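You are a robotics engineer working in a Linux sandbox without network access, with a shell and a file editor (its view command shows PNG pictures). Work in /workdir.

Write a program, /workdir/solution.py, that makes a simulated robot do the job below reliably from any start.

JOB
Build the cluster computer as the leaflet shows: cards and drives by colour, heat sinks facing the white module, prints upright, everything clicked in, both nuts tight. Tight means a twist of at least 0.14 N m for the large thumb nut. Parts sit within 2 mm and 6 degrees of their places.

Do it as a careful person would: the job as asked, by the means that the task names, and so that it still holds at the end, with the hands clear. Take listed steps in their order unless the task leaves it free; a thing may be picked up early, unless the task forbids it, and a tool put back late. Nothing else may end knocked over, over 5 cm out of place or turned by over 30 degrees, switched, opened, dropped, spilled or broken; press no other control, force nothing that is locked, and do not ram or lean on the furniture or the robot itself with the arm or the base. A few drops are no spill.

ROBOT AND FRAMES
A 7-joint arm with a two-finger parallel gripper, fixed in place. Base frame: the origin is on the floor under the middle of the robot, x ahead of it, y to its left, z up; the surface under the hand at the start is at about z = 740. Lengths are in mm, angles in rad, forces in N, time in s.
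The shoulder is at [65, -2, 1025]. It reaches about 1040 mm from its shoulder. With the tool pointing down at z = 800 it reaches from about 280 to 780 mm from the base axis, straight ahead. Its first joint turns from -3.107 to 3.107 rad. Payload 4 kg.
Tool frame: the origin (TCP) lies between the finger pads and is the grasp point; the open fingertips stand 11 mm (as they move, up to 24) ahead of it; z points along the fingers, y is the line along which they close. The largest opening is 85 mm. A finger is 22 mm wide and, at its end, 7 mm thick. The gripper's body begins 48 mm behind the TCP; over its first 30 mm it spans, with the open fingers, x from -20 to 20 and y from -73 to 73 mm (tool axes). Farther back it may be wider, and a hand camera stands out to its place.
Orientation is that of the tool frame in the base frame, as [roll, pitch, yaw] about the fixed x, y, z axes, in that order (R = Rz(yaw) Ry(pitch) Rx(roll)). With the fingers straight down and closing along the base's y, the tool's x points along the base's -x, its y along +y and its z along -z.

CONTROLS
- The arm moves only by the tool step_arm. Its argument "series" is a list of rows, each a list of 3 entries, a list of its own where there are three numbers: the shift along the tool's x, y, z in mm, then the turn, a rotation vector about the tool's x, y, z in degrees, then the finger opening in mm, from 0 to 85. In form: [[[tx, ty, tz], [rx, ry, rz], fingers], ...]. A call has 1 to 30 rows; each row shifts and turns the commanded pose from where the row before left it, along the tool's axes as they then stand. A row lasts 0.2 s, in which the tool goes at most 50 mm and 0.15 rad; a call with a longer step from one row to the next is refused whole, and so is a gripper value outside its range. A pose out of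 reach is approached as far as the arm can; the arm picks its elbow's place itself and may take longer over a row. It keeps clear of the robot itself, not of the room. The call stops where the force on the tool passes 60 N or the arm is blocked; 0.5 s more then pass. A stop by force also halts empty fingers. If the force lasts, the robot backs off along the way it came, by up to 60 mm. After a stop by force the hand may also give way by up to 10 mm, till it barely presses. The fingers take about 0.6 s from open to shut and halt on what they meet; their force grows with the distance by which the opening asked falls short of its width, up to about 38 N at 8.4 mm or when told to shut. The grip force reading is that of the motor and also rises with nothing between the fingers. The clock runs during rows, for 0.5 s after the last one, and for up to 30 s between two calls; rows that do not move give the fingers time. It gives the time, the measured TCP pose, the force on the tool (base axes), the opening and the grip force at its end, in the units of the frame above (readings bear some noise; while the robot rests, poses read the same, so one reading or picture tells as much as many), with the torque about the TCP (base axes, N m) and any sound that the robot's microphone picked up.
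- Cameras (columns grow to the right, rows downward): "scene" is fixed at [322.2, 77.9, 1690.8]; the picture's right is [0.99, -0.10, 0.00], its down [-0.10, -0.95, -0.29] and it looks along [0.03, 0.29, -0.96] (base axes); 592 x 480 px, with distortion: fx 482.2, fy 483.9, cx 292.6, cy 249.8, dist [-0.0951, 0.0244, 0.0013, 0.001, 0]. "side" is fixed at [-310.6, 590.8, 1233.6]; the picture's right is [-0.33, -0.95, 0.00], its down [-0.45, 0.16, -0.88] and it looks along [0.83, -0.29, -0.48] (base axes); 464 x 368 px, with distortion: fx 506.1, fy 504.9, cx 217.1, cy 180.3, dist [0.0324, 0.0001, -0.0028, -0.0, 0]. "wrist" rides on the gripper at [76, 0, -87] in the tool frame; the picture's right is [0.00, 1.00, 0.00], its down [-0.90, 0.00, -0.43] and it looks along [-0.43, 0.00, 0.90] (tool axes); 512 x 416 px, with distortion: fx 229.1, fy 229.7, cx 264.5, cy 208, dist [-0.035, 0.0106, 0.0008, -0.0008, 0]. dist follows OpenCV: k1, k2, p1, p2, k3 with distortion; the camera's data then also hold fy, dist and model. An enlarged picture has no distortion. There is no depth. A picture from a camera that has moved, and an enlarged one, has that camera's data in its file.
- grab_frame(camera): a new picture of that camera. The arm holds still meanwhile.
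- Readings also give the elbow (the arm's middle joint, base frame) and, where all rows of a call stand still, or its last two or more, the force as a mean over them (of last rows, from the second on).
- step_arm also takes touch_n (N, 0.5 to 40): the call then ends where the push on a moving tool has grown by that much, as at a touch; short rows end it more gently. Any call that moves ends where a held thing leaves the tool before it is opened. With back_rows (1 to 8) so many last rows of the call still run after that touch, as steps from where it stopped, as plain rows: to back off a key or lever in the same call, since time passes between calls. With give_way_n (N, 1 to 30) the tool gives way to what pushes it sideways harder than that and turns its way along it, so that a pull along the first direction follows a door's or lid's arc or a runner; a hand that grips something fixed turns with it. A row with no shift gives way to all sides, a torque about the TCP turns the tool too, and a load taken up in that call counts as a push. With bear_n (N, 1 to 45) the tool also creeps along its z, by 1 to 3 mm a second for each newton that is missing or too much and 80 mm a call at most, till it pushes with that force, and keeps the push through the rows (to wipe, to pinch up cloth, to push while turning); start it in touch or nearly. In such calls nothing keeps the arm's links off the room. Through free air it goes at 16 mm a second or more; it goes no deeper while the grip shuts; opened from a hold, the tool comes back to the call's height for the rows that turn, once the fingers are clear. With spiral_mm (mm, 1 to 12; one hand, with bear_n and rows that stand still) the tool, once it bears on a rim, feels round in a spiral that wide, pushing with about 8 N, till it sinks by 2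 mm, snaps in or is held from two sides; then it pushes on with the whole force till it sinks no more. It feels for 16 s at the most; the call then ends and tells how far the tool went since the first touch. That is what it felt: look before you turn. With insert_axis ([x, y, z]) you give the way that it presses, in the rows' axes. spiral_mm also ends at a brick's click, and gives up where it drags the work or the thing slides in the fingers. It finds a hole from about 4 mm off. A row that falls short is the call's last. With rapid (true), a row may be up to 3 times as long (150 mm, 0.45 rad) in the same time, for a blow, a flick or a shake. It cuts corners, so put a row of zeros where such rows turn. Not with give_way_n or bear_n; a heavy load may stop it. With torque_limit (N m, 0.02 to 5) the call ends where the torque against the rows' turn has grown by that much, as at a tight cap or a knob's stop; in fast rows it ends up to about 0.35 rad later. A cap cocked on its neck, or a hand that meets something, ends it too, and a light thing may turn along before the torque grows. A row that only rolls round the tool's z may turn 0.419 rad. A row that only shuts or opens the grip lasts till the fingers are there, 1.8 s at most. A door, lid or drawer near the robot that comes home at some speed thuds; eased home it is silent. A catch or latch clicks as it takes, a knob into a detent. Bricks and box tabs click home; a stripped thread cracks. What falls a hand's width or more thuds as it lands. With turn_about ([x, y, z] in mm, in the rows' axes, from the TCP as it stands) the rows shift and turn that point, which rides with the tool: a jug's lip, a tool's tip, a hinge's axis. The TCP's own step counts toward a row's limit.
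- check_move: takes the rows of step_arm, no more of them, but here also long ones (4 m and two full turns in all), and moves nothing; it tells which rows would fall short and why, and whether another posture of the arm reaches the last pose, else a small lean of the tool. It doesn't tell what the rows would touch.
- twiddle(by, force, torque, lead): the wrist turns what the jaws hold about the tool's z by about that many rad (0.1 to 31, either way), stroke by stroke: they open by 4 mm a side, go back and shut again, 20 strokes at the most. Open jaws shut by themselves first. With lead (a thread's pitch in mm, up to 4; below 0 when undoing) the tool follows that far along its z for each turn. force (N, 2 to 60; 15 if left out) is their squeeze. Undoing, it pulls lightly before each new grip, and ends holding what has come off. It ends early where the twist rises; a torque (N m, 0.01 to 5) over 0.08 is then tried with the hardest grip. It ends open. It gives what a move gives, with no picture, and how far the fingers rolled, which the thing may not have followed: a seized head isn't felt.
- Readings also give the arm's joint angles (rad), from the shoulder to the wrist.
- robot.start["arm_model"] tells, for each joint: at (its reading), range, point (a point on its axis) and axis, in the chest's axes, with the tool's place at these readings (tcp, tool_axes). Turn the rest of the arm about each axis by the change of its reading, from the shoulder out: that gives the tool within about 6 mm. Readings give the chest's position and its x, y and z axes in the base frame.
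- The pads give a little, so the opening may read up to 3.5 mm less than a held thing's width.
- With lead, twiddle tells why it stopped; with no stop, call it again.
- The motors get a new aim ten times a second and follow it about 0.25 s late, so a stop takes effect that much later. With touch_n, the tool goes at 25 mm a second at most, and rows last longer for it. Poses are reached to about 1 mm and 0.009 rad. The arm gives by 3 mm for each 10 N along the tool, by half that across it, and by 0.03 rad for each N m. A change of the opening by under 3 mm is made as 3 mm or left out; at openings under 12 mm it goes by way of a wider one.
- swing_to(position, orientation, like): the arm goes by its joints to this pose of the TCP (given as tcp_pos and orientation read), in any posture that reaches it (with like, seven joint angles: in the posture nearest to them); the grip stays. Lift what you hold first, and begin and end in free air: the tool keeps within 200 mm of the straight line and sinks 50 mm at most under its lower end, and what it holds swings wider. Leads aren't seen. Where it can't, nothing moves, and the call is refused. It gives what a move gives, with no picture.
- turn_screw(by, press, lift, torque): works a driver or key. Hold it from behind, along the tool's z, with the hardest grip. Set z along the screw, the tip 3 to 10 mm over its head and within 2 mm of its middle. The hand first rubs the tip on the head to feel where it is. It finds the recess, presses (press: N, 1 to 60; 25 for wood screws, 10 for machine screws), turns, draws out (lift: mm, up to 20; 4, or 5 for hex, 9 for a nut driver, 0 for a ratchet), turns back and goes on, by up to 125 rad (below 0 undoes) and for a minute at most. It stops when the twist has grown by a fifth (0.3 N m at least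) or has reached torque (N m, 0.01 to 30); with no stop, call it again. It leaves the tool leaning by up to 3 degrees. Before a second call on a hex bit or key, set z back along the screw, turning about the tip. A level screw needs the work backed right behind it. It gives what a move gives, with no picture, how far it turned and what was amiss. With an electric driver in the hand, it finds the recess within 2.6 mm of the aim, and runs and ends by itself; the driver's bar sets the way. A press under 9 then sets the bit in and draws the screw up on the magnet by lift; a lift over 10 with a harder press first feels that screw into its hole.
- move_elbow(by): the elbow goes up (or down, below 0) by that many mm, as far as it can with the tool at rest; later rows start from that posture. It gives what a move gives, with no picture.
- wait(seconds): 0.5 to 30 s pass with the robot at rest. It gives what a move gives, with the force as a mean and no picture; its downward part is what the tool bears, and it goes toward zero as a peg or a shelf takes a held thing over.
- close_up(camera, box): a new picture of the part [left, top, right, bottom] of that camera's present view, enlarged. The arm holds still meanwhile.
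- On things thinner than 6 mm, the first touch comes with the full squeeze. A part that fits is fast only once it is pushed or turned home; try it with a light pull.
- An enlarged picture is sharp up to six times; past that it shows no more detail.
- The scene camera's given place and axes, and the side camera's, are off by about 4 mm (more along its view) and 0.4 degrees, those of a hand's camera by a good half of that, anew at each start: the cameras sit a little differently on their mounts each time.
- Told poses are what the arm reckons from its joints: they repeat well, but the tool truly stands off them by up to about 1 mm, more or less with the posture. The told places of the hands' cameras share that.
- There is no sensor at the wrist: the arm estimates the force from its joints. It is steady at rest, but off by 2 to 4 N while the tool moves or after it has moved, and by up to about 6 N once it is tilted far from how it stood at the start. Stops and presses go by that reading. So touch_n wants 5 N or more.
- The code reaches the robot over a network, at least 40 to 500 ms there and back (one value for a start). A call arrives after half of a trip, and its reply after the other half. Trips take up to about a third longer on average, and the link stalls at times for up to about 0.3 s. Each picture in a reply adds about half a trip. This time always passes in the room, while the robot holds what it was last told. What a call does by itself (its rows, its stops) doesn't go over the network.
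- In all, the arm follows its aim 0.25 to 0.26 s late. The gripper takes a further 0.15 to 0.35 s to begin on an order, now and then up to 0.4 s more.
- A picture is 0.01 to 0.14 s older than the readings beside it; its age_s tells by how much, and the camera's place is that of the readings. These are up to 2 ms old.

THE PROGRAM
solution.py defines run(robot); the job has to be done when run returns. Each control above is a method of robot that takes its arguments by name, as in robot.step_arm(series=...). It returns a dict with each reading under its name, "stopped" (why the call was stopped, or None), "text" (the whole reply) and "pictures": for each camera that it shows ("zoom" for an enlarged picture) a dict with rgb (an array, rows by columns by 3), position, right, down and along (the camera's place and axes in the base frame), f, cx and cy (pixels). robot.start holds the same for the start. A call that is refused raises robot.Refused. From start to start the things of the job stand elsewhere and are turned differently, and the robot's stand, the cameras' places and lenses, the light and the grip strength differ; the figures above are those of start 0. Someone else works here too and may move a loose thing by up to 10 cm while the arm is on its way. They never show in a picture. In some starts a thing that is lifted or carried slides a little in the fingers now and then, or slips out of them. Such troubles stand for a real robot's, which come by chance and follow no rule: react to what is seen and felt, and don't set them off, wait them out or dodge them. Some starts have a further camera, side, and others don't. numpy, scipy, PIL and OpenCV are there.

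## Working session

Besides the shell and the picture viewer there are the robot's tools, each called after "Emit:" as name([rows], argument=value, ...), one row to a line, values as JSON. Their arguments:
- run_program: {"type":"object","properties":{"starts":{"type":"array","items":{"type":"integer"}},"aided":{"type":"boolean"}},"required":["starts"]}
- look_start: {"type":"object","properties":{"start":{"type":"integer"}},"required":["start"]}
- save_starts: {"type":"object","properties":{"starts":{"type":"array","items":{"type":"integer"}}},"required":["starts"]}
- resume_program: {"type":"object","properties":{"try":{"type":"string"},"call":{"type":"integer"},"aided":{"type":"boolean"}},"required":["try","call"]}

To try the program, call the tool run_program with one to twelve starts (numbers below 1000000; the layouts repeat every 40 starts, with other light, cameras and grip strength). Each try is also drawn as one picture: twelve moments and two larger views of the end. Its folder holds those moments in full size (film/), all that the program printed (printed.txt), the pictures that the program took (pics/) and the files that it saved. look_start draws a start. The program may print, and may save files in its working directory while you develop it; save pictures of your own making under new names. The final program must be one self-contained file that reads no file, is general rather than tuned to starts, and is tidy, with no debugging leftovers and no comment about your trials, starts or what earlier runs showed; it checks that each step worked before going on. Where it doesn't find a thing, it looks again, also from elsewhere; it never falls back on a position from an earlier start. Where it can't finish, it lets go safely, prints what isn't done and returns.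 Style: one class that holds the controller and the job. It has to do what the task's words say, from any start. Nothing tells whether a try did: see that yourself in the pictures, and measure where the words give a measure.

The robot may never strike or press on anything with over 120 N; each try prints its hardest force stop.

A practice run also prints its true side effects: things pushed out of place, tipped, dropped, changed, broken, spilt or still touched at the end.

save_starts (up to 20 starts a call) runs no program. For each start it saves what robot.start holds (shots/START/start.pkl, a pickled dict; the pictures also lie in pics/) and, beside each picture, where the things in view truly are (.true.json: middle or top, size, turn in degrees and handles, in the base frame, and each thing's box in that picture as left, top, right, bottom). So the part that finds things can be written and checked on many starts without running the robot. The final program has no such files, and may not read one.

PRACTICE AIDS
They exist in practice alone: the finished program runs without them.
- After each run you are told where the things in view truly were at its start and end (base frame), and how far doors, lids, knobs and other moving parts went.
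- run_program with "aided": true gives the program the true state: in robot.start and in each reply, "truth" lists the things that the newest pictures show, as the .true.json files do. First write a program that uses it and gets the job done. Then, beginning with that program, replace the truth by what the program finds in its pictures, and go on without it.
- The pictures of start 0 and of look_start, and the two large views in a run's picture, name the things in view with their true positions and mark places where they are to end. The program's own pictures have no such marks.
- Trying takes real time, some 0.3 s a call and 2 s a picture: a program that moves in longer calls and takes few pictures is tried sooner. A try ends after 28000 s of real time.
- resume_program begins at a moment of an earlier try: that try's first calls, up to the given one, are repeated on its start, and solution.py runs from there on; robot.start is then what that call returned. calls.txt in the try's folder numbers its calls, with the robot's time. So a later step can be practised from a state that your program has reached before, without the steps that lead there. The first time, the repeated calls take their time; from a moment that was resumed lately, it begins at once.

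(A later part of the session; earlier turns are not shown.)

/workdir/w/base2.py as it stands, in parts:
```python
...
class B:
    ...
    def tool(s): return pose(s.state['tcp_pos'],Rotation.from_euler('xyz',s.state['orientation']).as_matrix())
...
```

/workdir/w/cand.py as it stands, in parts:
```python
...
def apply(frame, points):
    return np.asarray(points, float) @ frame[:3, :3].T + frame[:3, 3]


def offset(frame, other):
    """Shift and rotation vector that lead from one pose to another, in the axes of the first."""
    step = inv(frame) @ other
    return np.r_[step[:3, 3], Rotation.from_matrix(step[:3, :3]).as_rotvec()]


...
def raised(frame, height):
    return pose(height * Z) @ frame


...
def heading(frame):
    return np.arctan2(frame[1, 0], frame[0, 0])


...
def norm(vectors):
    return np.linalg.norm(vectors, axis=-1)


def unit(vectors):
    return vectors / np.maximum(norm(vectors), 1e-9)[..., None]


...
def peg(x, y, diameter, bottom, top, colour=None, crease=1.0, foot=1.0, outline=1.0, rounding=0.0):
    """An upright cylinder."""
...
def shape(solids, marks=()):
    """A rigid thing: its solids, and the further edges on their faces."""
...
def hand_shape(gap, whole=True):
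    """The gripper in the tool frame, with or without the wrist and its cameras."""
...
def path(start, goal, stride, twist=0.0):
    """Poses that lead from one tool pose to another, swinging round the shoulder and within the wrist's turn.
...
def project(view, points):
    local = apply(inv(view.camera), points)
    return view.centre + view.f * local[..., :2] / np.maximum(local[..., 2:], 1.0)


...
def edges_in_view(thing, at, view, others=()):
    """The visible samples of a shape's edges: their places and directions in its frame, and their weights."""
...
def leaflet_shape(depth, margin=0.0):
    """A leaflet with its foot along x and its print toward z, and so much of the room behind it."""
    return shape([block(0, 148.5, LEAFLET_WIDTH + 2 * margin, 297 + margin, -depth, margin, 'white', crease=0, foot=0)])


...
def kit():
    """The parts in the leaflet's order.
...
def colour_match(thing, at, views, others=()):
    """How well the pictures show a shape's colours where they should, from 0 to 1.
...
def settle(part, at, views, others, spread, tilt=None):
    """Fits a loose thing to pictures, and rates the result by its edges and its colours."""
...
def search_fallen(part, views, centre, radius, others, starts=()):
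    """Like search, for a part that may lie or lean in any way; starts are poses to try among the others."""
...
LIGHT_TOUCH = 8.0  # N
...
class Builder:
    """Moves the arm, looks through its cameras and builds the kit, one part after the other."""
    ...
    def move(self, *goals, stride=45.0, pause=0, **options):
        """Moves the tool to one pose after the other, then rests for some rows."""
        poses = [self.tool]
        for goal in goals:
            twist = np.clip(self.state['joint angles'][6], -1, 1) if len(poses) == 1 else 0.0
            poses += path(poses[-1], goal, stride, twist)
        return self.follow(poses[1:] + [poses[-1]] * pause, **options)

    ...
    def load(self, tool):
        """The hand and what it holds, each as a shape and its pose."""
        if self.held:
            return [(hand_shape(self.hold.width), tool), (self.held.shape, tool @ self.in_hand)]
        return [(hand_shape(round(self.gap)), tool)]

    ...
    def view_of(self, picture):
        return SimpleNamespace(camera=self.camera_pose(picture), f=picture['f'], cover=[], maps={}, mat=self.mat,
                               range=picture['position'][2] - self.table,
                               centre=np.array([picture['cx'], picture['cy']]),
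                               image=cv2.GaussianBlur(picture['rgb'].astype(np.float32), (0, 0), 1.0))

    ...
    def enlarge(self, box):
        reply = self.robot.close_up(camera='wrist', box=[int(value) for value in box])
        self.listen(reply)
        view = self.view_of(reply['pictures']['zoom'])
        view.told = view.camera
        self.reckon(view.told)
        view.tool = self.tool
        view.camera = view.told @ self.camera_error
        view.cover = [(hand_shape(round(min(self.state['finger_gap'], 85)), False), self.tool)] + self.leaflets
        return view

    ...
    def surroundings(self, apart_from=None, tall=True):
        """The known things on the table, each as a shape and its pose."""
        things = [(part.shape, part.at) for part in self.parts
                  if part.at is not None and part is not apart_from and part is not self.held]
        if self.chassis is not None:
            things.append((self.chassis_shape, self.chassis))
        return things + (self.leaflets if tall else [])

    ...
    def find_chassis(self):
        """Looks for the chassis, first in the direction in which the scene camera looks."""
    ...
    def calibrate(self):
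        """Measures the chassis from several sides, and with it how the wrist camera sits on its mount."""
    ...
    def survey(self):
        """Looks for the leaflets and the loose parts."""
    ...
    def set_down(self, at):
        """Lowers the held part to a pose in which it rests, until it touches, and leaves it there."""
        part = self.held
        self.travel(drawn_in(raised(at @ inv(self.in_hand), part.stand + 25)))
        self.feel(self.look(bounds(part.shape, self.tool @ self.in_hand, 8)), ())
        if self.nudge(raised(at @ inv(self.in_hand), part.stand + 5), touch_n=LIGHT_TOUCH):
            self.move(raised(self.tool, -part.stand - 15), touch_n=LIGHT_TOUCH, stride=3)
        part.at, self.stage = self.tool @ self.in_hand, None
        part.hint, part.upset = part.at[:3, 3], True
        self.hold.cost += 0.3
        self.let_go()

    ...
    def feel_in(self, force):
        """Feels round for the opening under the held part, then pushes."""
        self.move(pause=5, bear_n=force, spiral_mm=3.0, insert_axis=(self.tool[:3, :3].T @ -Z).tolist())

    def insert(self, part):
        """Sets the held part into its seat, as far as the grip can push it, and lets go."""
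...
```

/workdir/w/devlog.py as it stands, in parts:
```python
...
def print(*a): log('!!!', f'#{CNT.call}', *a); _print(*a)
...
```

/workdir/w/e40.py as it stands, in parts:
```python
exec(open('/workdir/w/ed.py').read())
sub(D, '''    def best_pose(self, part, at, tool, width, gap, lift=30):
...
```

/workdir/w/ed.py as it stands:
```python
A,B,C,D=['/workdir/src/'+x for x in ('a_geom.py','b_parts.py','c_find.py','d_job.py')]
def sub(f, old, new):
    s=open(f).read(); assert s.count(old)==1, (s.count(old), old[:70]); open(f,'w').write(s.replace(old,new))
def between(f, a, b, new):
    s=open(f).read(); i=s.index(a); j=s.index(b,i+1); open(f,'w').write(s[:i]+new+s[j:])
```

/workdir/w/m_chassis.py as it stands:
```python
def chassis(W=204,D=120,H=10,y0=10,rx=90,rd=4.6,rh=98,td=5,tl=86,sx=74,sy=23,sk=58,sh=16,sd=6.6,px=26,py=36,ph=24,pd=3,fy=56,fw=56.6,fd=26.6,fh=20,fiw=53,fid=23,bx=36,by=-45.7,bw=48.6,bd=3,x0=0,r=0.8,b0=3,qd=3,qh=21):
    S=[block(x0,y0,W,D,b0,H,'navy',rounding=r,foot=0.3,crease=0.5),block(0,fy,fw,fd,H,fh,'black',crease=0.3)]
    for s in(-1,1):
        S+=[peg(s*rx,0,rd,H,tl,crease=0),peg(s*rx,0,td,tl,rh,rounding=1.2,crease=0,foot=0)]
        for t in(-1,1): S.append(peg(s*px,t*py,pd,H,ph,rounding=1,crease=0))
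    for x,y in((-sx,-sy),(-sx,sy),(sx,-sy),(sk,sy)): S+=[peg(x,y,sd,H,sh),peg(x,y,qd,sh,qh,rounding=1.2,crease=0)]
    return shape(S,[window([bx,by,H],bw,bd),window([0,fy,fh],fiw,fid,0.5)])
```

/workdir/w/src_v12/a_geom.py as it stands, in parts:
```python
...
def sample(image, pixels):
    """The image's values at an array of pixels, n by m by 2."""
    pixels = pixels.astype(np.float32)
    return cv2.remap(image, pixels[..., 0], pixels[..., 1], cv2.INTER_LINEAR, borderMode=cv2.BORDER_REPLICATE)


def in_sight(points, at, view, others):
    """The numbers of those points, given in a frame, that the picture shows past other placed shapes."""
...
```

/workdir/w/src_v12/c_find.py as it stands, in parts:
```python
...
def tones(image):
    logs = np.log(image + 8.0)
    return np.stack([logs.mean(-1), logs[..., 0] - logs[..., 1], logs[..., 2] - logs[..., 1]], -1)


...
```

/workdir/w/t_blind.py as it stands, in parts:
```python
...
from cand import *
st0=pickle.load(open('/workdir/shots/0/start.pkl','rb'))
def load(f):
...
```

View /workdir/w/m.png

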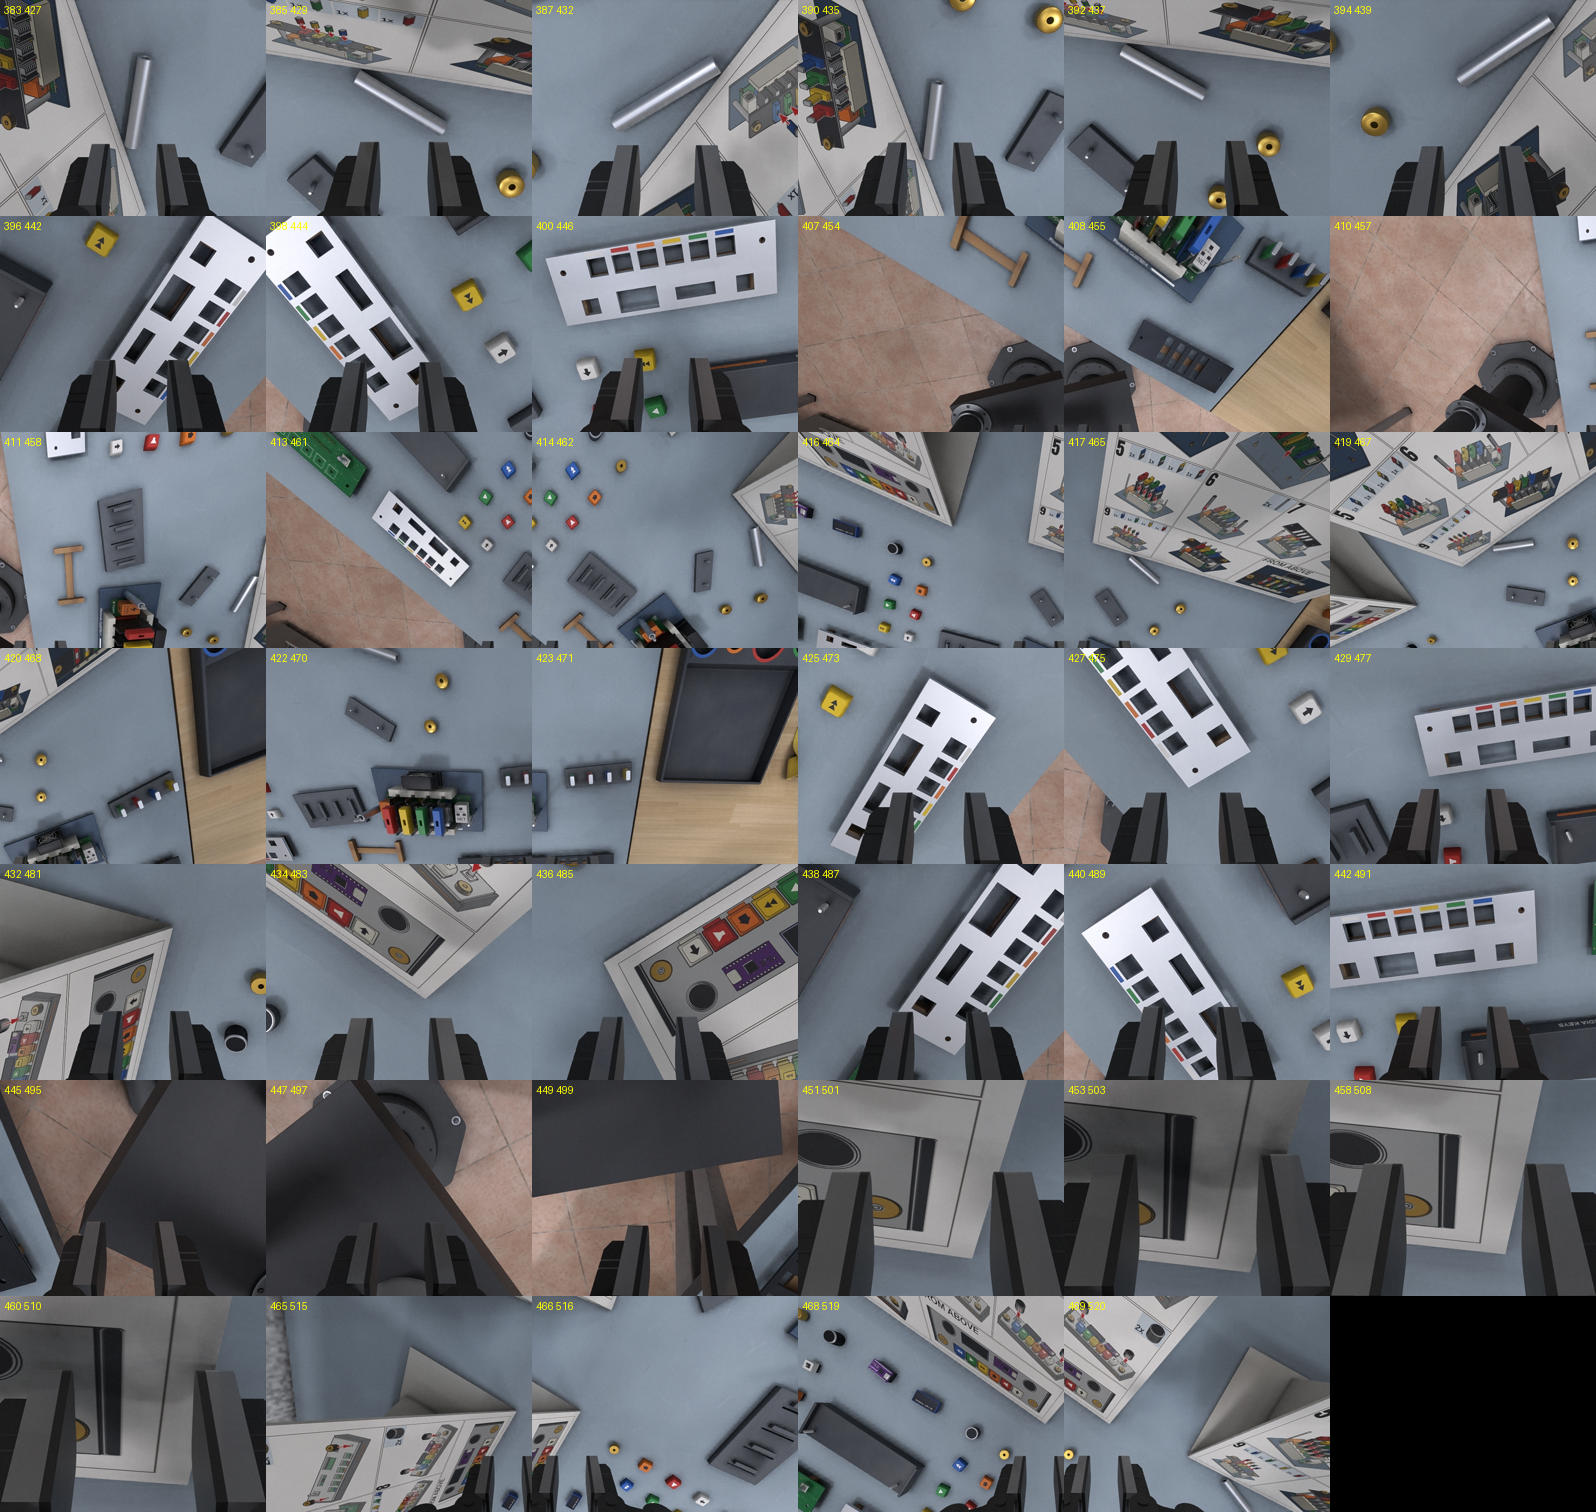

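```bash
cd /workdir && cat > w/replay.py <<'E'
import sys,glob,json,pickle,importlib,numpy as np,cv2,time
sys.path.insert(0,'/workdir/w')
import cand as M
from cand import *
np.set_printoptions(suppress=True,precision=2,linewidth=200)
st0=pickle.load(open('/workdir/shots/0/start.pkl','rb'))
class Replay(Builder):
    def __init__(s,run):
        Builder.__init__(s,SimpleNamespace(start=st0,Refused=Exception))
        allp=sorted(glob.glob(f'/workdir/runs/{run}/pics/*_zoom.png'),key=lambda f:int(f.split('/')[-1].split('_')[0]))
        s.cu=[int(l.split()[0]) for l in open(f'/workdir/runs/{run}/calls.txt') if l.split()[-1]=='close_up']
        s.m=dict(zip(s.cu,allp)); s.k=0; s.fg=85
    def travel(s,g): pass
    def swing(s,g): pass
    def pic(s,c,gap=None):
        j=json.load(open(s.m[c][:-4]+'.json')); j['rgb']=cv2.imread(s.m[c])[...,::-1].copy()
        v=s.view_of(j); v.rgb=j['rgb']; v.n=c; v.told=v.camera; s.tool=v.tool=v.told@inv(s.mount); v.camera=v.told@s.camera_error
        v.cover=[(hand_shape(gap or s.fg,False),s.tool)]+s.leaflets
        return v
    def enlarge(s,box):
        s.k+=1; return s.pic(s.cu[s.k-1])
def start(run):
    b=Replay(run); f=f'/workdir/w/rp_{run}.pkl'
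    try: d=pickle.load(open(f,'rb'))
    except Exception:
        b.find_chassis(); b.calibrate(); b.survey()
        d=dict(chassis=b.chassis,camera_error=b.camera_error,table=b.table,mat=b.mat,ground=b.ground,L=[l[1] for l in b.leaflets],P=[p.at for p in b.parts]); pickle.dump(d,open(f,'wb'))
    for p,at in zip(b.parts,d.pop('P')): p.at=at
    b.leaflets=[(leaflet_shape(130,3),at) for at in d.pop('L')]; vars(b).update(d); return b
def overlay(v,items,others=()):
    im=np.clip(v.rgb*1.25,0,255).astype(np.uint8)
    for th,at,col in items:
        for p in project(v,apply(at,edges_in_view(th,at,v,others)[0])): cv2.circle(im,(int(p[0]*16),int(p[1]*16)),16,col,-1,cv2.LINE_AA,4)
    return im
E
cat > w/t41.py <<'E'
from replay import *
b=start('037_start6006'); print('leaflets',[(l[1][:3,3],np.degrees(heading(l[1])).round()) for l in b.leaflets], b.mat, b.table, offset(np.eye(4),b.camera_error))
for p in b.parts[:11]: p.done=True; p.at=b.chassis@p.seat
part=b.parts[11]; part.at=None; part.upset=True; others=b.surroundings(apart_from=part)
ims=[]
for cs,c in (((339,341,343),(393,640)),((383,385,387),(393,640)),((432,434,436),None),((346,348,350),None)):
    V=[b.pic(k,22) for k in cs]
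    if c is None:
        A=sum(np.eye(3)-np.outer(d,d) for d in [unit(v.camera[:3,:3]@np.r_[(np.array(v.image.shape[1::-1])/2-v.centre)/v.f,1]) for v in V])
        y=sum((np.eye(3)-np.outer(d,d))@v.camera[:3,3] for v,d in [(v,unit(v.camera[:3,:3]@np.r_[(np.array(v.image.shape[1::-1])/2-v.centre)/v.f,1])) for v in V]); c=np.linalg.solve(A,y)[:2]
    R=search_fallen(part,V,np.r_[c,b.table],58,others)
    print(cs,c,[(round(f.score,2),round(f.support,2),round(f.match,2),apply(f.at,part.shape.middle).round(),f.at[2,:3].round(2)) for f in R[:3]])
    ims.append(np.hstack([cv2.resize(overlay(v,[(part.shape,R[0].at,(255,0,255))] if R else [],others),(512,416)) for v in V]))
cv2.imwrite('/workdir/w/m.png',np.vstack(ims)[...,::-1])
E
cd w && time python3 t41.py
```

```text
leaflets [(array([495.24, 595.01, 738.8 ]), np.float64(-36.0))] [ 4.97 -0.09  0.1 ] 739.9584631064541 [ 1.56  0.22 -0.02 -0.   -0.01  0.  ]
(339, 341, 343) (393, 640) [(np.float64(0.57), np.float64(0.49), np.float64(0.92), array([396., 640., 746.]), array([1., 0., 0.])), (np.float64(0.43), np.float64(0.43), np.float64(0.85), array([414., 615., 788.]), array([0.13, 0.02, 0.99])), (np.float64(0.42), np.float64(0.42), np.float64(0.94), array([403., 636., 764.]), array([ 1.  , -0.01,  0.09]))]
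(383, 385, 387) (393, 640) [(np.float64(0.58), np.float64(0.5), np.float64(0.94), array([396., 641., 746.]), array([ 1., -0.,  0.])), (np.float64(0.4), np.float64(0.4), np.float64(0.92), array([415., 611., 785.]), array([0., 0., 1.])), (np.float64(0.39), np.float64(0.39), np.float64(0.92), array([398., 657., 781.]), array([0.95, 0.04, 0.31]))]
(432, 434, 436) [193.25 825.33] [(np.float64(0.55), np.float64(0.48), np.float64(0.98), array([184., 826., 746.]), array([ 1.,  0., -0.])), (np.float64(0.53), np.float64(0.53), np.float64(0.82), array([208., 819., 781.]), array([ 0.21, -0.01,  0.98])), (np.float64(0.53), np.float64(0.53), np.float64(0.82), array([208., 819., 781.]), array([ 0.21, -0.01,  0.98]))]
(346, 348, 350) [212.39 835.76] [(np.float64(0.53), np.float64(0.53), np.float64(0.76), array([211., 823., 793.]), array([0.25, 0.  , 0.97])), (np.float64(0.53), np.float64(0.53), np.float64(0.76), array([211., 823., 793.]), array([0.25, 0.  , 0.97])), (np.float64(0.53), np.float64(0.53), np.float64(0.76), array([211., 823., 793.]), array([0.25, 0.  , 0.97]))]
real	1m5.559s
user	1m14.465s
sys	0m0.792s
```

View /workdir/w/m.png

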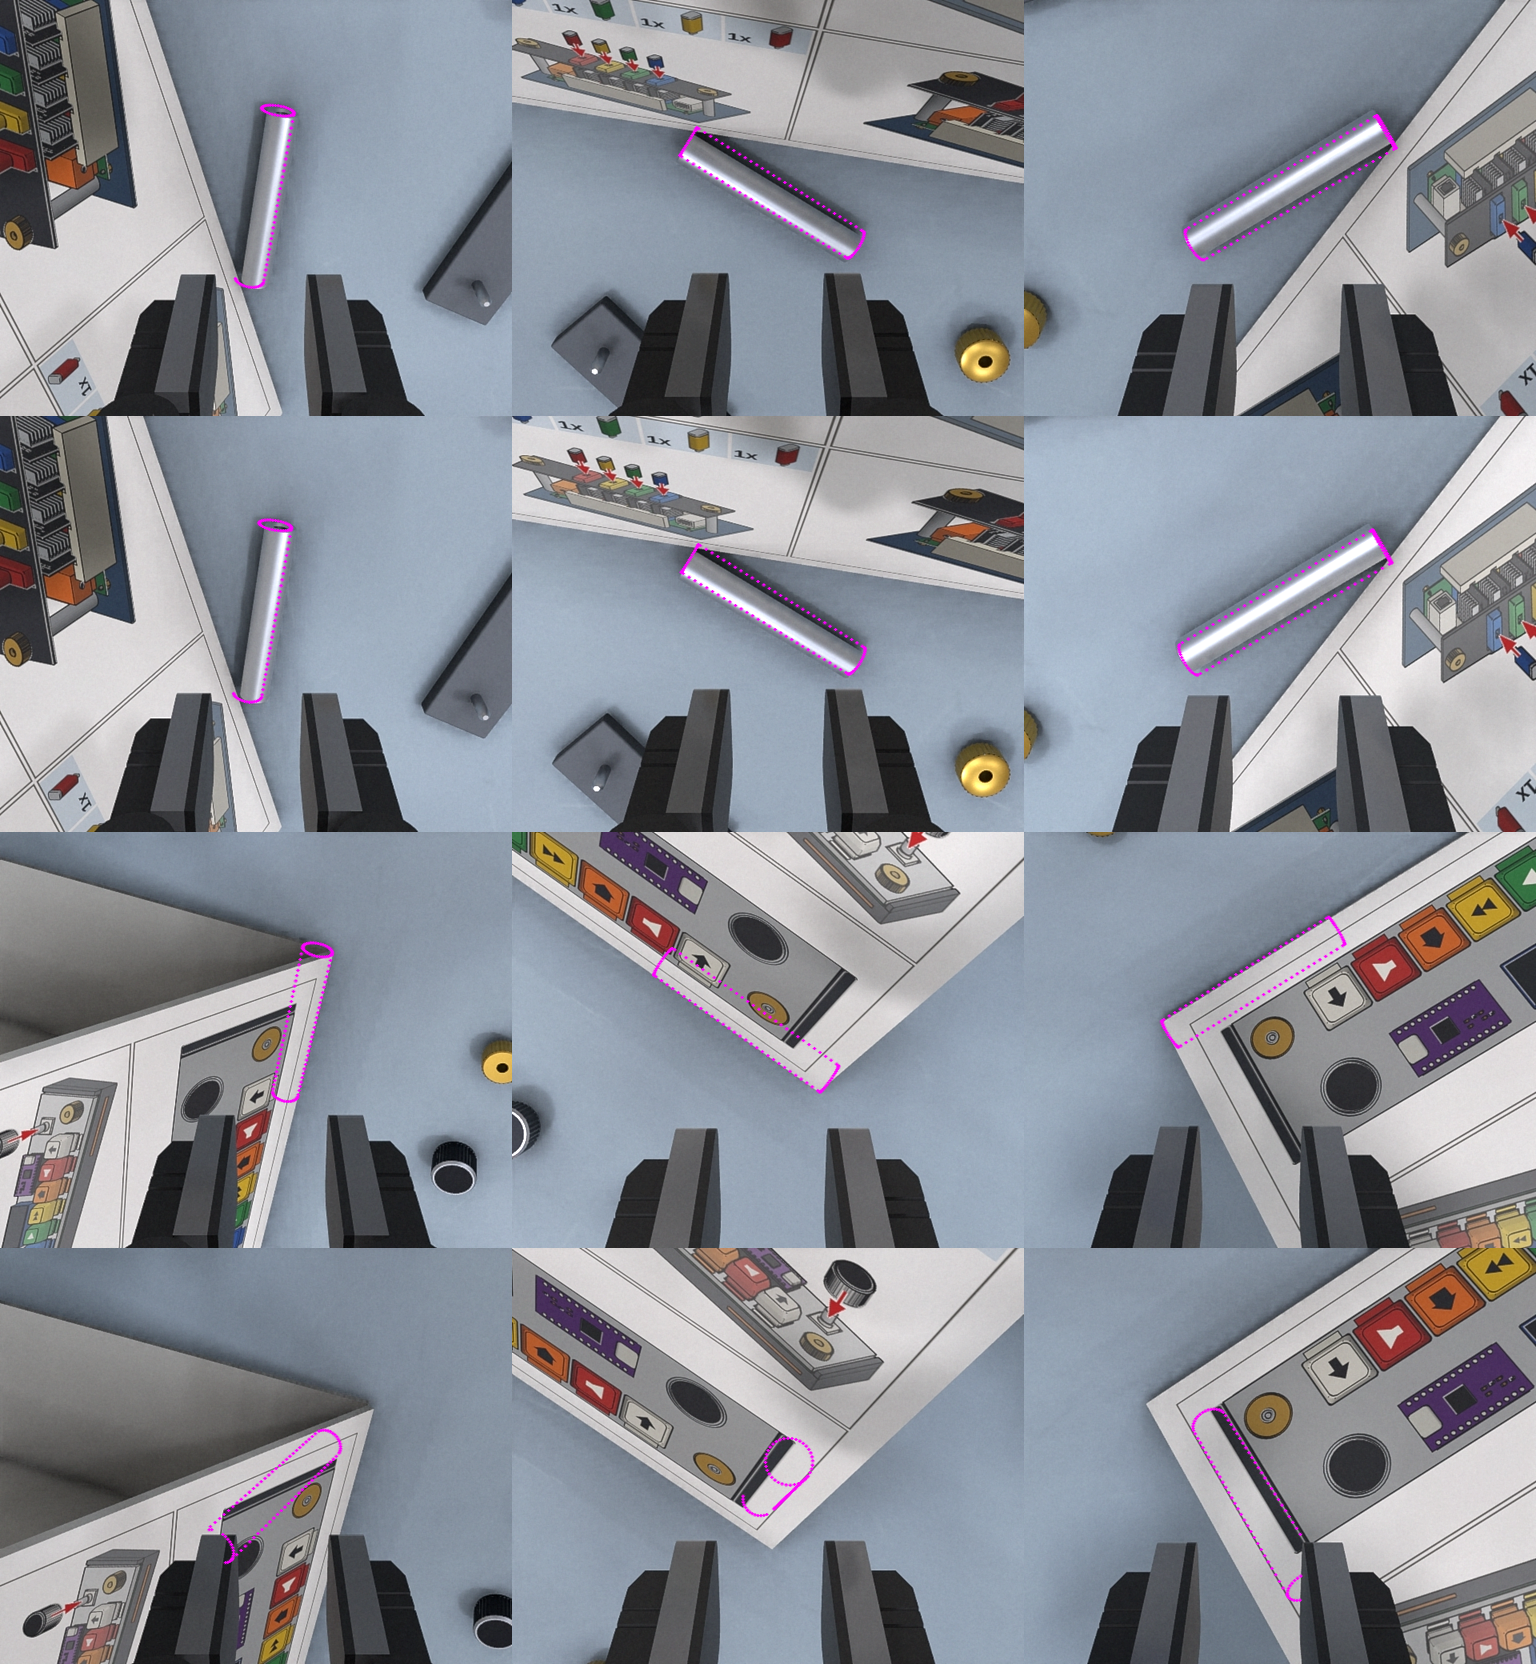

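```bash
cd /workdir && cat > w/e41.py <<'E'
exec(open('/workdir/w/ed.py').read())
sub(D, '''        """Feels round for the opening under the held part, then pushes."""
        self.move(pause=5, bear_n=force, spiral_mm=3.0, insert_axis=(self.tool[:3, :3].T @ -Z).tolist())
''', '''        """Feels round for the opening under the held part, then pushes, and goes on past the 80 mm of such a call."""
        height = self.tool[2, 3]
        self.move(pause=5, bear_n=force, spiral_mm=3.0, insert_axis=(self.tool[:3, :3].T @ -Z).tolist())
        if height - self.tool[2, 3] > 70:
            self.move(raised(self.tool, -25), touch_n=LIGHT_TOUCH, stride=5)
''')
sub(D, '''            self.move(raised(self.tool, -part.stand - 15), touch_n=LIGHT_TOUCH, stride=3)
''', '''            self.move(raised(self.tool, -part.stand - 15), touch_n=LIGHT_TOUCH, stride=3)
        if part.stand and at[2, 2] > 0.9 and (self.tool @ self.in_hand - at)[2, 3] > 4:
            self.feel_in(10)
''')
E
python3 w/e41.py && cat src/[a-d]_*.py > w/cand.py
cat > w/t42.py <<'E'
from replay import *
def shares(part,at,V,others):
    out=[]
    for col in ('grey','white','gleam','mat'):
        s=shape([peg(0,0,12,0,74,col)]); out.append(round(float(colour_match(s,at,V,others)),2))
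    return out
part=kit()[10]
for f in sorted(glob.glob('/workdir/runs/0*/fallen.pkl')):
    run=f.rsplit('/',1)[0]
    for e in pickle.load(open(f,'rb')):
        if e['name']!='pillar' or not e['starts'] or e['best'] is None: continue
        try: D=[pickle.load(open(f'{run}/views/{n:03d}.pkl','rb')) for n in e['views']]
        except Exception: continue
        V=[SimpleNamespace(camera=d['camera'],f=d['f'],centre=d['centre'],maps={},mat=d['mat'],range=d['camera'][2,3]-740,image=cv2.GaussianBlur(d['rgb'].astype(np.float32),(0,0),1.0),cover=[(hand_shape(round(min(d['gap'],85)),False),d['tool'])]+[(leaflet_shape(130,3),a) for a in d['leaflets']]) for d in D]
        at=e['best']; mid=apply(at,part.shape.middle); err=min([norm(mid-np.array(t[0])) for t in e['true']] or [-1])
        r=settle(part,at,V,[],0.5,0.004)
        print(run.split('/')[-1],e['views'][0],'err %.0f up %.2f sup %.2f'%(err,at[2,2],r.support),shares(part,at,V,[]),flush=True)
b=start('037_start6006')
for p in b.parts[:11]: p.done=True; p.at=b.chassis@p.seat
part=b.parts[11]; part.at=None; part.upset=True; others=b.surroundings(apart_from=part); keep=[]
for cs in ((339,341,343),(383,385,387),(432,434,436),(346,348,350),(359,361,363),(396,398,400),(425,427,429)):
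    V=[b.pic(k,22) for k in cs]
    ds=[unit(v.camera[:3,:3]@np.r_[(np.array(v.image.shape[1::-1])/2-v.centre)/v.f,1]) for v in V]
    c=np.linalg.solve(sum(np.eye(3)-np.outer(d,d) for d in ds),sum((np.eye(3)-np.outer(d,d))@v.camera[:3,3] for v,d in zip(V,ds)))[:2]
    R=search_fallen(part,V,np.r_[c,b.table],58,others)
    print(cs,c.round(),[('%.2f %.2f up %.2f'%(f.score,f.support,f.at[2,2]),shares(part,f.at,V,others)) for f in R[:2]],flush=True)
E
cd w && time python3 t42.py
```

```text
027_start40 895 err 176 up 0.97 sup 0.58 [0.62, 0.35, 0.51, 0.0]
027_start40 902 err 184 up 0.06 sup 0.46 [0.83, 0.65, 0.72, 0.15]
027_start40 909 err 110 up 0.26 sup 0.45 [0.76, 0.71, 0.75, 0.0]
027_start40 915 err 119 up 0.27 sup 0.48 [0.68, 0.65, 0.68, 0.01]
027_start40 934 err 1 up 1.00 sup 0.73 [0.99, 0.58, 0.76, 0.24]
027_start40 962 err 1 up 1.00 sup 0.74 [0.99, 0.6, 0.77, 0.24]
029_start400 281 err 1 up 1.00 sup 0.73 [0.99, 0.46, 0.7, 0.32]
029_start400 301 err 2 up 1.00 sup 0.72 [0.99, 0.45, 0.7, 0.33]
029_start400 330 err 1 up 1.00 sup 0.74 [0.99, 0.48, 0.66, 0.3]
029_start400 350 err 1 up 1.00 sup 0.71 [0.99, 0.45, 0.65, 0.33]
029_start400 370 err 1 up 1.00 sup 0.73 [0.99, 0.44, 0.66, 0.33]
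029_start402 273 err 1 up 1.00 sup 0.70 [0.98, 0.59, 0.73, 0.23]
029_start402 294 err 1 up 1.00 sup 0.68 [0.99, 0.59, 0.74, 0.23]
029_start402 323 err 1 up 1.00 sup 0.71 [0.99, 0.58, 0.75, 0.26]
029_start402 344 err 1 up 1.00 sup 0.66 [0.98, 0.56, 0.73, 0.25]
029_start402 365 err 1 up 1.00 sup 0.67 [0.99, 0.58, 0.75, 0.24]
029_start405 266 err 1 up 1.00 sup 0.73 [0.99, 0.46, 0.71, 0.35]
029_start405 287 err 1 up 1.00 sup 0.70 [0.99, 0.43, 0.7, 0.35]
029_start405 316 err 1 up 1.00 sup 0.68 [0.99, 0.46, 0.68, 0.33]
029_start405 337 err 1 up 1.00 sup 0.65 [0.99, 0.44, 0.69, 0.35]
029_start405 358 err 1 up 1.00 sup 0.70 [0.99, 0.44, 0.69, 0.35]
029_start408 264 err 1 up 1.00 sup 0.74 [0.99, 0.5, 0.8, 0.24]
029_start408 285 err 1 up 1.00 sup 0.70 [0.99, 0.5, 0.76, 0.25]
029_start408 314 err 2 up 1.00 sup 0.75 [1.0, 0.5, 0.8, 0.24]
029_start408 335 err 1 up 1.00 sup 0.73 [1.0, 0.44, 0.79, 0.33]
029_start408 356 err 1 up 1.00 sup 0.74 [0.99, 0.49, 0.8, 0.24]
029_start410 270 err 1 up 1.00 sup 0.76 [1.0, 0.66, 0.81, 0.15]
029_start410 290 err 1 up 1.00 sup 0.75 [1.0, 0.68, 0.81, 0.15]
029_start410 319 err 1 up 1.00 sup 0.75 [1.0, 0.68, 0.8, 0.15]
029_start410 339 err 1 up 1.00 sup 0.76 [1.0, 0.67, 0.81, 0.15]
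029_start410 359 err 1 up 1.00 sup 0.76 [0.99, 0.67, 0.82, 0.14]
029_start412 257 err 1 up 1.00 sup 0.74 [0.99, 0.45, 0.8, 0.38]
029_start412 278 err 2 up 1.00 sup 0.74 [0.99, 0.4, 0.8, 0.42]
029_start412 307 err 1 up 1.00 sup 0.72 [0.99, 0.4, 0.8, 0.41]
029_start412 328 err 1 up 1.00 sup 0.74 [1.0, 0.39, 0.8, 0.48]
029_start412 349 err 2 up 1.00 sup 0.74 [0.99, 0.45, 0.81, 0.38]
029_start413 307 err 1 up 1.00 sup 0.76 [0.99, 0.57, 0.7, 0.23]
029_start413 328 err 1 up 1.00 sup 0.74 [0.99, 0.57, 0.7, 0.22]
029_start413 358 err 2 up 1.00 sup 0.75 [0.99, 0.55, 0.7, 0.23]
029_start413 378 err 2 up 1.00 sup 0.76 [0.99, 0.56, 0.69, 0.23]
029_start413 398 err 1 up 1.00 sup 0.74 [0.99, 0.57, 0.69, 0.22]
029_start415 281 err 2 up 1.00 sup 0.70 [0.99, 0.52, 0.73, 0.27]
029_start415 301 err 1 up 1.00 sup 0.75 [1.0, 0.48, 0.77, 0.32]
029_start415 330 err 2 up 1.00 sup 0.73 [0.99, 0.49, 0.74, 0.3]
029_start415 350 err 1 up 1.00 sup 0.74 [0.99, 0.46, 0.74, 0.3]
029_start415 370 err 1 up 1.00 sup 0.76 [0.99, 0.47, 0.74, 0.31]
029_start416 266 err 1 up 1.00 sup 0.76 [0.99, 0.79, 0.84, 0.11]
029_start416 287 err 1 up 1.00 sup 0.76 [0.99, 0.79, 0.86, 0.11]
029_start416 316 err 1 up 1.00 sup 0.76 [0.98, 0.8, 0.84, 0.1]
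029_start416 337 err 1 up 1.00 sup 0.75 [0.99, 0.79, 0.84, 0.11]
029_start416 358 err 1 up 1.00 sup 0.76 [0.99, 0.8, 0.84, 0.11]
029_start417 287 err 1 up 1.00 sup 0.68 [0.99, 0.56, 0.85, 0.22]
029_start417 308 err 1 up 1.00 sup 0.72 [0.99, 0.57, 0.83, 0.24]
029_start417 338 err 1 up 1.00 sup 0.66 [0.99, 0.55, 0.85, 0.24]
029_start417 345 err 156 up 0.97 sup 0.35 [0.47, 0.43, 0.47, 0.0]
029_start417 352 err 210 up 0.12 sup 0.51 [0.77, 0.69, 0.64, 0.02]
029_start417 359 err 1 up 1.00 sup 0.61 [0.95, 0.43, 0.72, 0.3]
029_start417 379 err 0 up 1.00 sup 0.66 [1.0, 0.56, 0.83, 0.25]
029_start417 400 err 1 up 1.00 sup 0.65 [0.99, 0.52, 0.89, 0.27]
030_start1026 50 err 3 up 0.10 sup 0.55 [0.93, 0.37, 0.65, 0.41]
030_start1026 57 err 247 up 0.00 sup 0.51 [0.73, 0.13, 0.35, 0.26]
030_start1026 63 err 3 up 0.09 sup 0.69 [0.97, 0.38, 0.72, 0.43]
030_start1026 99 err 1 up -0.00 sup 0.75 [1.0, 0.45, 0.76, 0.45]
030_start1026 154 err 3 up -0.00 sup 0.51 [0.97, 0.41, 0.63, 0.46]
030_start1026 160 err 168 up 0.35 sup 0.49 [1.0, 0.96, 0.92, 0.04]
030_start1026 167 err 106 up 0.00 sup 0.45 [0.77, 0.14, 0.43, 0.3]
030_start1026 173 err 121 up 0.71 sup 0.45 [0.9, 0.81, 0.76, 0.06]
030_start1030 473 err 1 up 1.00 sup 0.69 [1.0, 0.32, 0.68, 0.49]
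(339, 341, 343) [397. 639.] [('0.56 0.49 up 0.00', [0.92, 0.69, 0.66, 0.12]), ('0.43 0.43 up 0.99', [0.85, 0.43, 0.42, 0.24])]
(383, 385, 387) [396. 640.] [('0.57 0.50 up 0.00', [0.94, 0.68, 0.67, 0.14]), ('0.42 0.42 up 0.99', [0.92, 0.56, 0.41, 0.23])]
(432, 434, 436) [193. 825.] [('0.55 0.48 up -0.00', [0.98, 0.96, 0.85, 0.0]), ('0.53 0.53 up 0.98', [0.82, 0.79, 0.73, 0.0])]
(346, 348, 350) [212. 836.] [('0.53 0.53 up 0.97', [0.76, 0.68, 0.64, 0.0]), ('0.53 0.53 up 0.97', [0.76, 0.68, 0.64, 0.0])]
(359, 361, 363) [104. 578.] [('0.59 0.59 up -0.16', [0.96, 0.26, 0.48, 0.42]), ('0.59 0.59 up -0.16', [0.96, 0.26, 0.48, 0.42])]
(396, 398, 400) [-68. 665.] [('0.47 0.47 up -0.00', [0.93, 0.8, 0.71, 0.08]), ('0.47 0.47 up -0.00', [0.93, 0.8, 0.71, 0.08])]
(425, 427, 429) [-57. 611.] [('0.51 0.51 up -0.01', [0.96, 0.54, 0.57, 0.33]), ('0.51 0.51 up -0.01', [0.96, 0.54, 0.57, 0.33])]
real	1m59.944s
user	2m19.459s
sys	0m3.417s
```

```bash
cd /workdir && cat > w/t43.py <<'E'
from replay import *
part=kit()[10]
def profile(at,view,others):
    eye=apply(inv(at),view.camera[:3,3]); across=unit(np.cross(Z,eye))
    axis=np.outer(np.arange(5,70,4),Z)
    keep=in_sight(axis+6*unit(eye*(1,1,0)),at,view,others)
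    if len(keep)<6 or abs(unit(eye-37*Z)[2])>0.95: return None
    pts=axis[keep,None]+np.outer(np.linspace(-5.5,5.5,12),across)
    L=tones(sample(view.image,project(view,apply(at,pts))))[...,0]
    p=np.median(L,0); res=L-p; res-=res.mean(1,keepdims=True)
    return round(float(p[2:-2].max()-max(p[0],p[-1])),2), round(float(np.sqrt((res**2).mean())),2)
cases=[]
for f in sorted(glob.glob('/workdir/runs/0*/fallen.pkl')):
    run=f.rsplit('/',1)[0]; n=0
    for e in pickle.load(open(f,'rb')):
        if e['name']!='pillar' or not e['starts'] or e['best'] is None: continue
        at=e['best']; mid=apply(at,part.shape.middle); err=min([norm(mid-np.array(t[0])) for t in e['true']] or [-1])
        if at[2,2]>0.99 and err<5:
            n+=1
            if n>1: continue
        try: D=[pickle.load(open(f'{run}/views/{n:03d}.pkl','rb')) for n in e['views']]
        except Exception: continue
        V=[SimpleNamespace(camera=d['camera'],f=d['f'],centre=d['centre'],maps={},mat=d['mat'],range=d['camera'][2,3]-740,image=cv2.GaussianBlur(d['rgb'].astype(np.float32),(0,0),1.0),cover=[(hand_shape(round(min(d['gap'],85)),False),d['tool'])]+[(leaflet_shape(130,3),a) for a in d['leaflets']]) for d in D]
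        print(run.split('/')[-1],e['views'][0],'err %.0f up %.2f'%(err,at[2,2]),[profile(at,v,[]) for v in V],flush=True)
b=start('037_start6006')
for p in b.parts[:11]: p.done=True; p.at=b.chassis@p.seat
part=b.parts[11]; part.at=None; part.upset=True; others=b.surroundings(apart_from=part); keep=[]
for cs in ((339,341,343),(383,385,387),(432,434,436),(346,348,350),(359,361,363),(396,398,400),(425,427,429)):
    V=[b.pic(k,22) for k in cs]
    ds=[unit(v.camera[:3,:3]@np.r_[(np.array(v.image.shape[1::-1])/2-v.centre)/v.f,1]) for v in V]
    c=np.linalg.solve(sum(np.eye(3)-np.outer(d,d) for d in ds),sum((np.eye(3)-np.outer(d,d))@v.camera[:3,3] for v,d in zip(V,ds)))[:2]
    R=search_fallen(part,V,np.r_[c,b.table],58,others); keep.append((cs,[(f.score,f.at) for f in R[:12]]))
    print(cs,c.round(),[('%.2f %.2f up %.2f'%(f.score,f.support,f.at[2,2]),[profile(f.at,v,others) for v in V]) for f in R[:2]],flush=True)
pickle.dump(keep,open('p6006.pkl','wb'))
E
cd w && time python3 t43.py
```

```text
027_start40 895 err 176 up 0.97 [(0.16, 0.25), (-0.01, 0.25), None]
027_start40 902 err 184 up 0.06 [(0.13, 0.18), (0.01, 0.1), (0.66, 0.28)]
027_start40 909 err 110 up 0.26 [(0.62, 0.38), (0.74, 0.23), (0.57, 0.34)]
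027_start40 915 err 119 up 0.27 [(0.08, 0.19), (-0.02, 0.5), (0.06, 0.34)]
027_start40 934 err 1 up 1.00 [(-0.07, 0.16), (-0.15, 0.16), (-0.06, 0.15)]
029_start400 281 err 1 up 1.00 [(0.02, 0.11), (-0.11, 0.23), (-0.1, 0.13)]
029_start402 273 err 1 up 1.00 [(-0.02, 0.21), (-0.06, 0.2), (-0.15, 0.19)]
029_start405 266 err 1 up 1.00 [(-0.14, 0.16), (-0.12, 0.18), (0.04, 0.23)]
029_start408 264 err 1 up 1.00 [(-0.05, 0.21), (-0.11, 0.21), (-0.09, 0.22)]
029_start410 270 err 1 up 1.00 [(-0.0, 0.19), (-0.11, 0.24), (-0.08, 0.13)]
029_start412 257 err 1 up 1.00 [(-0.06, 0.21), (-0.09, 0.23), (-0.1, 0.21)]
029_start413 307 err 1 up 1.00 [(-0.1, 0.19), None, (-0.03, 0.2)]
029_start415 281 err 2 up 1.00 [(-0.02, 0.21), (-0.07, 0.24), (-0.2, 0.21)]
029_start416 266 err 1 up 1.00 [(-0.08, 0.22), (-0.13, 0.22), (0.02, 0.22)]
029_start417 287 err 1 up 1.00 [(-0.01, 0.17), None, (-0.09, 0.16)]
029_start417 345 err 156 up 0.97 [None, (-0.06, 0.46), (0.09, 0.48)]
029_start417 352 err 210 up 0.12 [(0.02, 0.22), (0.13, 0.14), (-0.03, 0.23)]
030_start1026 50 err 3 up 0.10 [(0.02, 0.08), (0.37, 0.52), (0.68, 0.07)]
030_start1026 57 err 247 up 0.00 [(0.04, 0.18), (0.08, 0.04), (0.09, 0.15)]
030_start1026 63 err 3 up 0.09 [(0.14, 0.02), (0.15, 0.07), (0.67, 0.07)]
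030_start1026 99 err 1 up -0.00 [(0.72, 0.02), (0.69, 0.03), (0.75, 0.02)]
030_start1026 154 err 3 up -0.00 [(0.64, 0.02), (-0.01, 0.03), (0.28, 0.03)]
030_start1026 160 err 168 up 0.35 [(0.08, 0.12), (0.02, 0.14), (-0.01, 0.19)]
030_start1026 167 err 106 up 0.00 [(0.04, 0.19), (0.13, 0.03), (0.04, 0.07)]
030_start1026 173 err 121 up 0.71 [(0.03, 0.13), None, None]
030_start1030 473 err 1 up 1.00 [(-0.14, 0.13), (-0.13, 0.09), (-0.06, 0.07)]
(339, 341, 343) [397. 639.] [('0.56 0.49 up 0.00', [(0.27, 0.04), (-0.06, 0.09), (0.72, 0.08)]), ('0.43 0.43 up 0.99', [(-0.16, 0.12), None, (-0.03, 0.1)])]
(383, 385, 387) [396. 640.] [('0.57 0.50 up 0.00', [(0.2, 0.04), (-0.01, 0.08), (0.71, 0.08)]), ('0.42 0.42 up 0.99', [(-0.19, 0.11), None, (-0.02, 0.08)])]
(432, 434, 436) [193. 825.] [('0.55 0.48 up -0.00', [(0.08, 0.13), (0.08, 0.12), (-0.01, 0.02)]), ('0.53 0.53 up 0.98', [(0.0, 0.34), None, (0.02, 0.15)])]
(346, 348, 350) [212. 836.] [('0.53 0.53 up 0.97', [(-0.02, 0.36), None, (0.02, 0.1)]), ('0.53 0.53 up 0.97', [(-0.02, 0.36), None, (0.02, 0.1)])]
(359, 361, 363) [104. 578.] [('0.59 0.59 up -0.16', [(0.0, 0.18), (-0.0, 0.03), (0.01, 0.03)]), ('0.59 0.59 up -0.16', [(0.0, 0.18), (-0.0, 0.03), (0.01, 0.03)])]
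(396, 398, 400) [-68. 665.] [('0.47 0.47 up -0.00', [(0.05, 0.57), (0.12, 0.42), (0.04, 0.25)]), ('0.47 0.47 up -0.00', [(0.05, 0.57), (0.12, 0.42), (0.04, 0.25)])]
(425, 427, 429) [-57. 611.] [('0.51 0.51 up -0.01', [(0.03, 0.32), (0.11, 0.29), (0.07, 0.22)]), ('0.51 0.51 up -0.01', [(0.03, 0.32), (0.11, 0.29), (0.07, 0.22)])]
real	1m35.655s
user	1m54.807s
sys	0m4.394s
```

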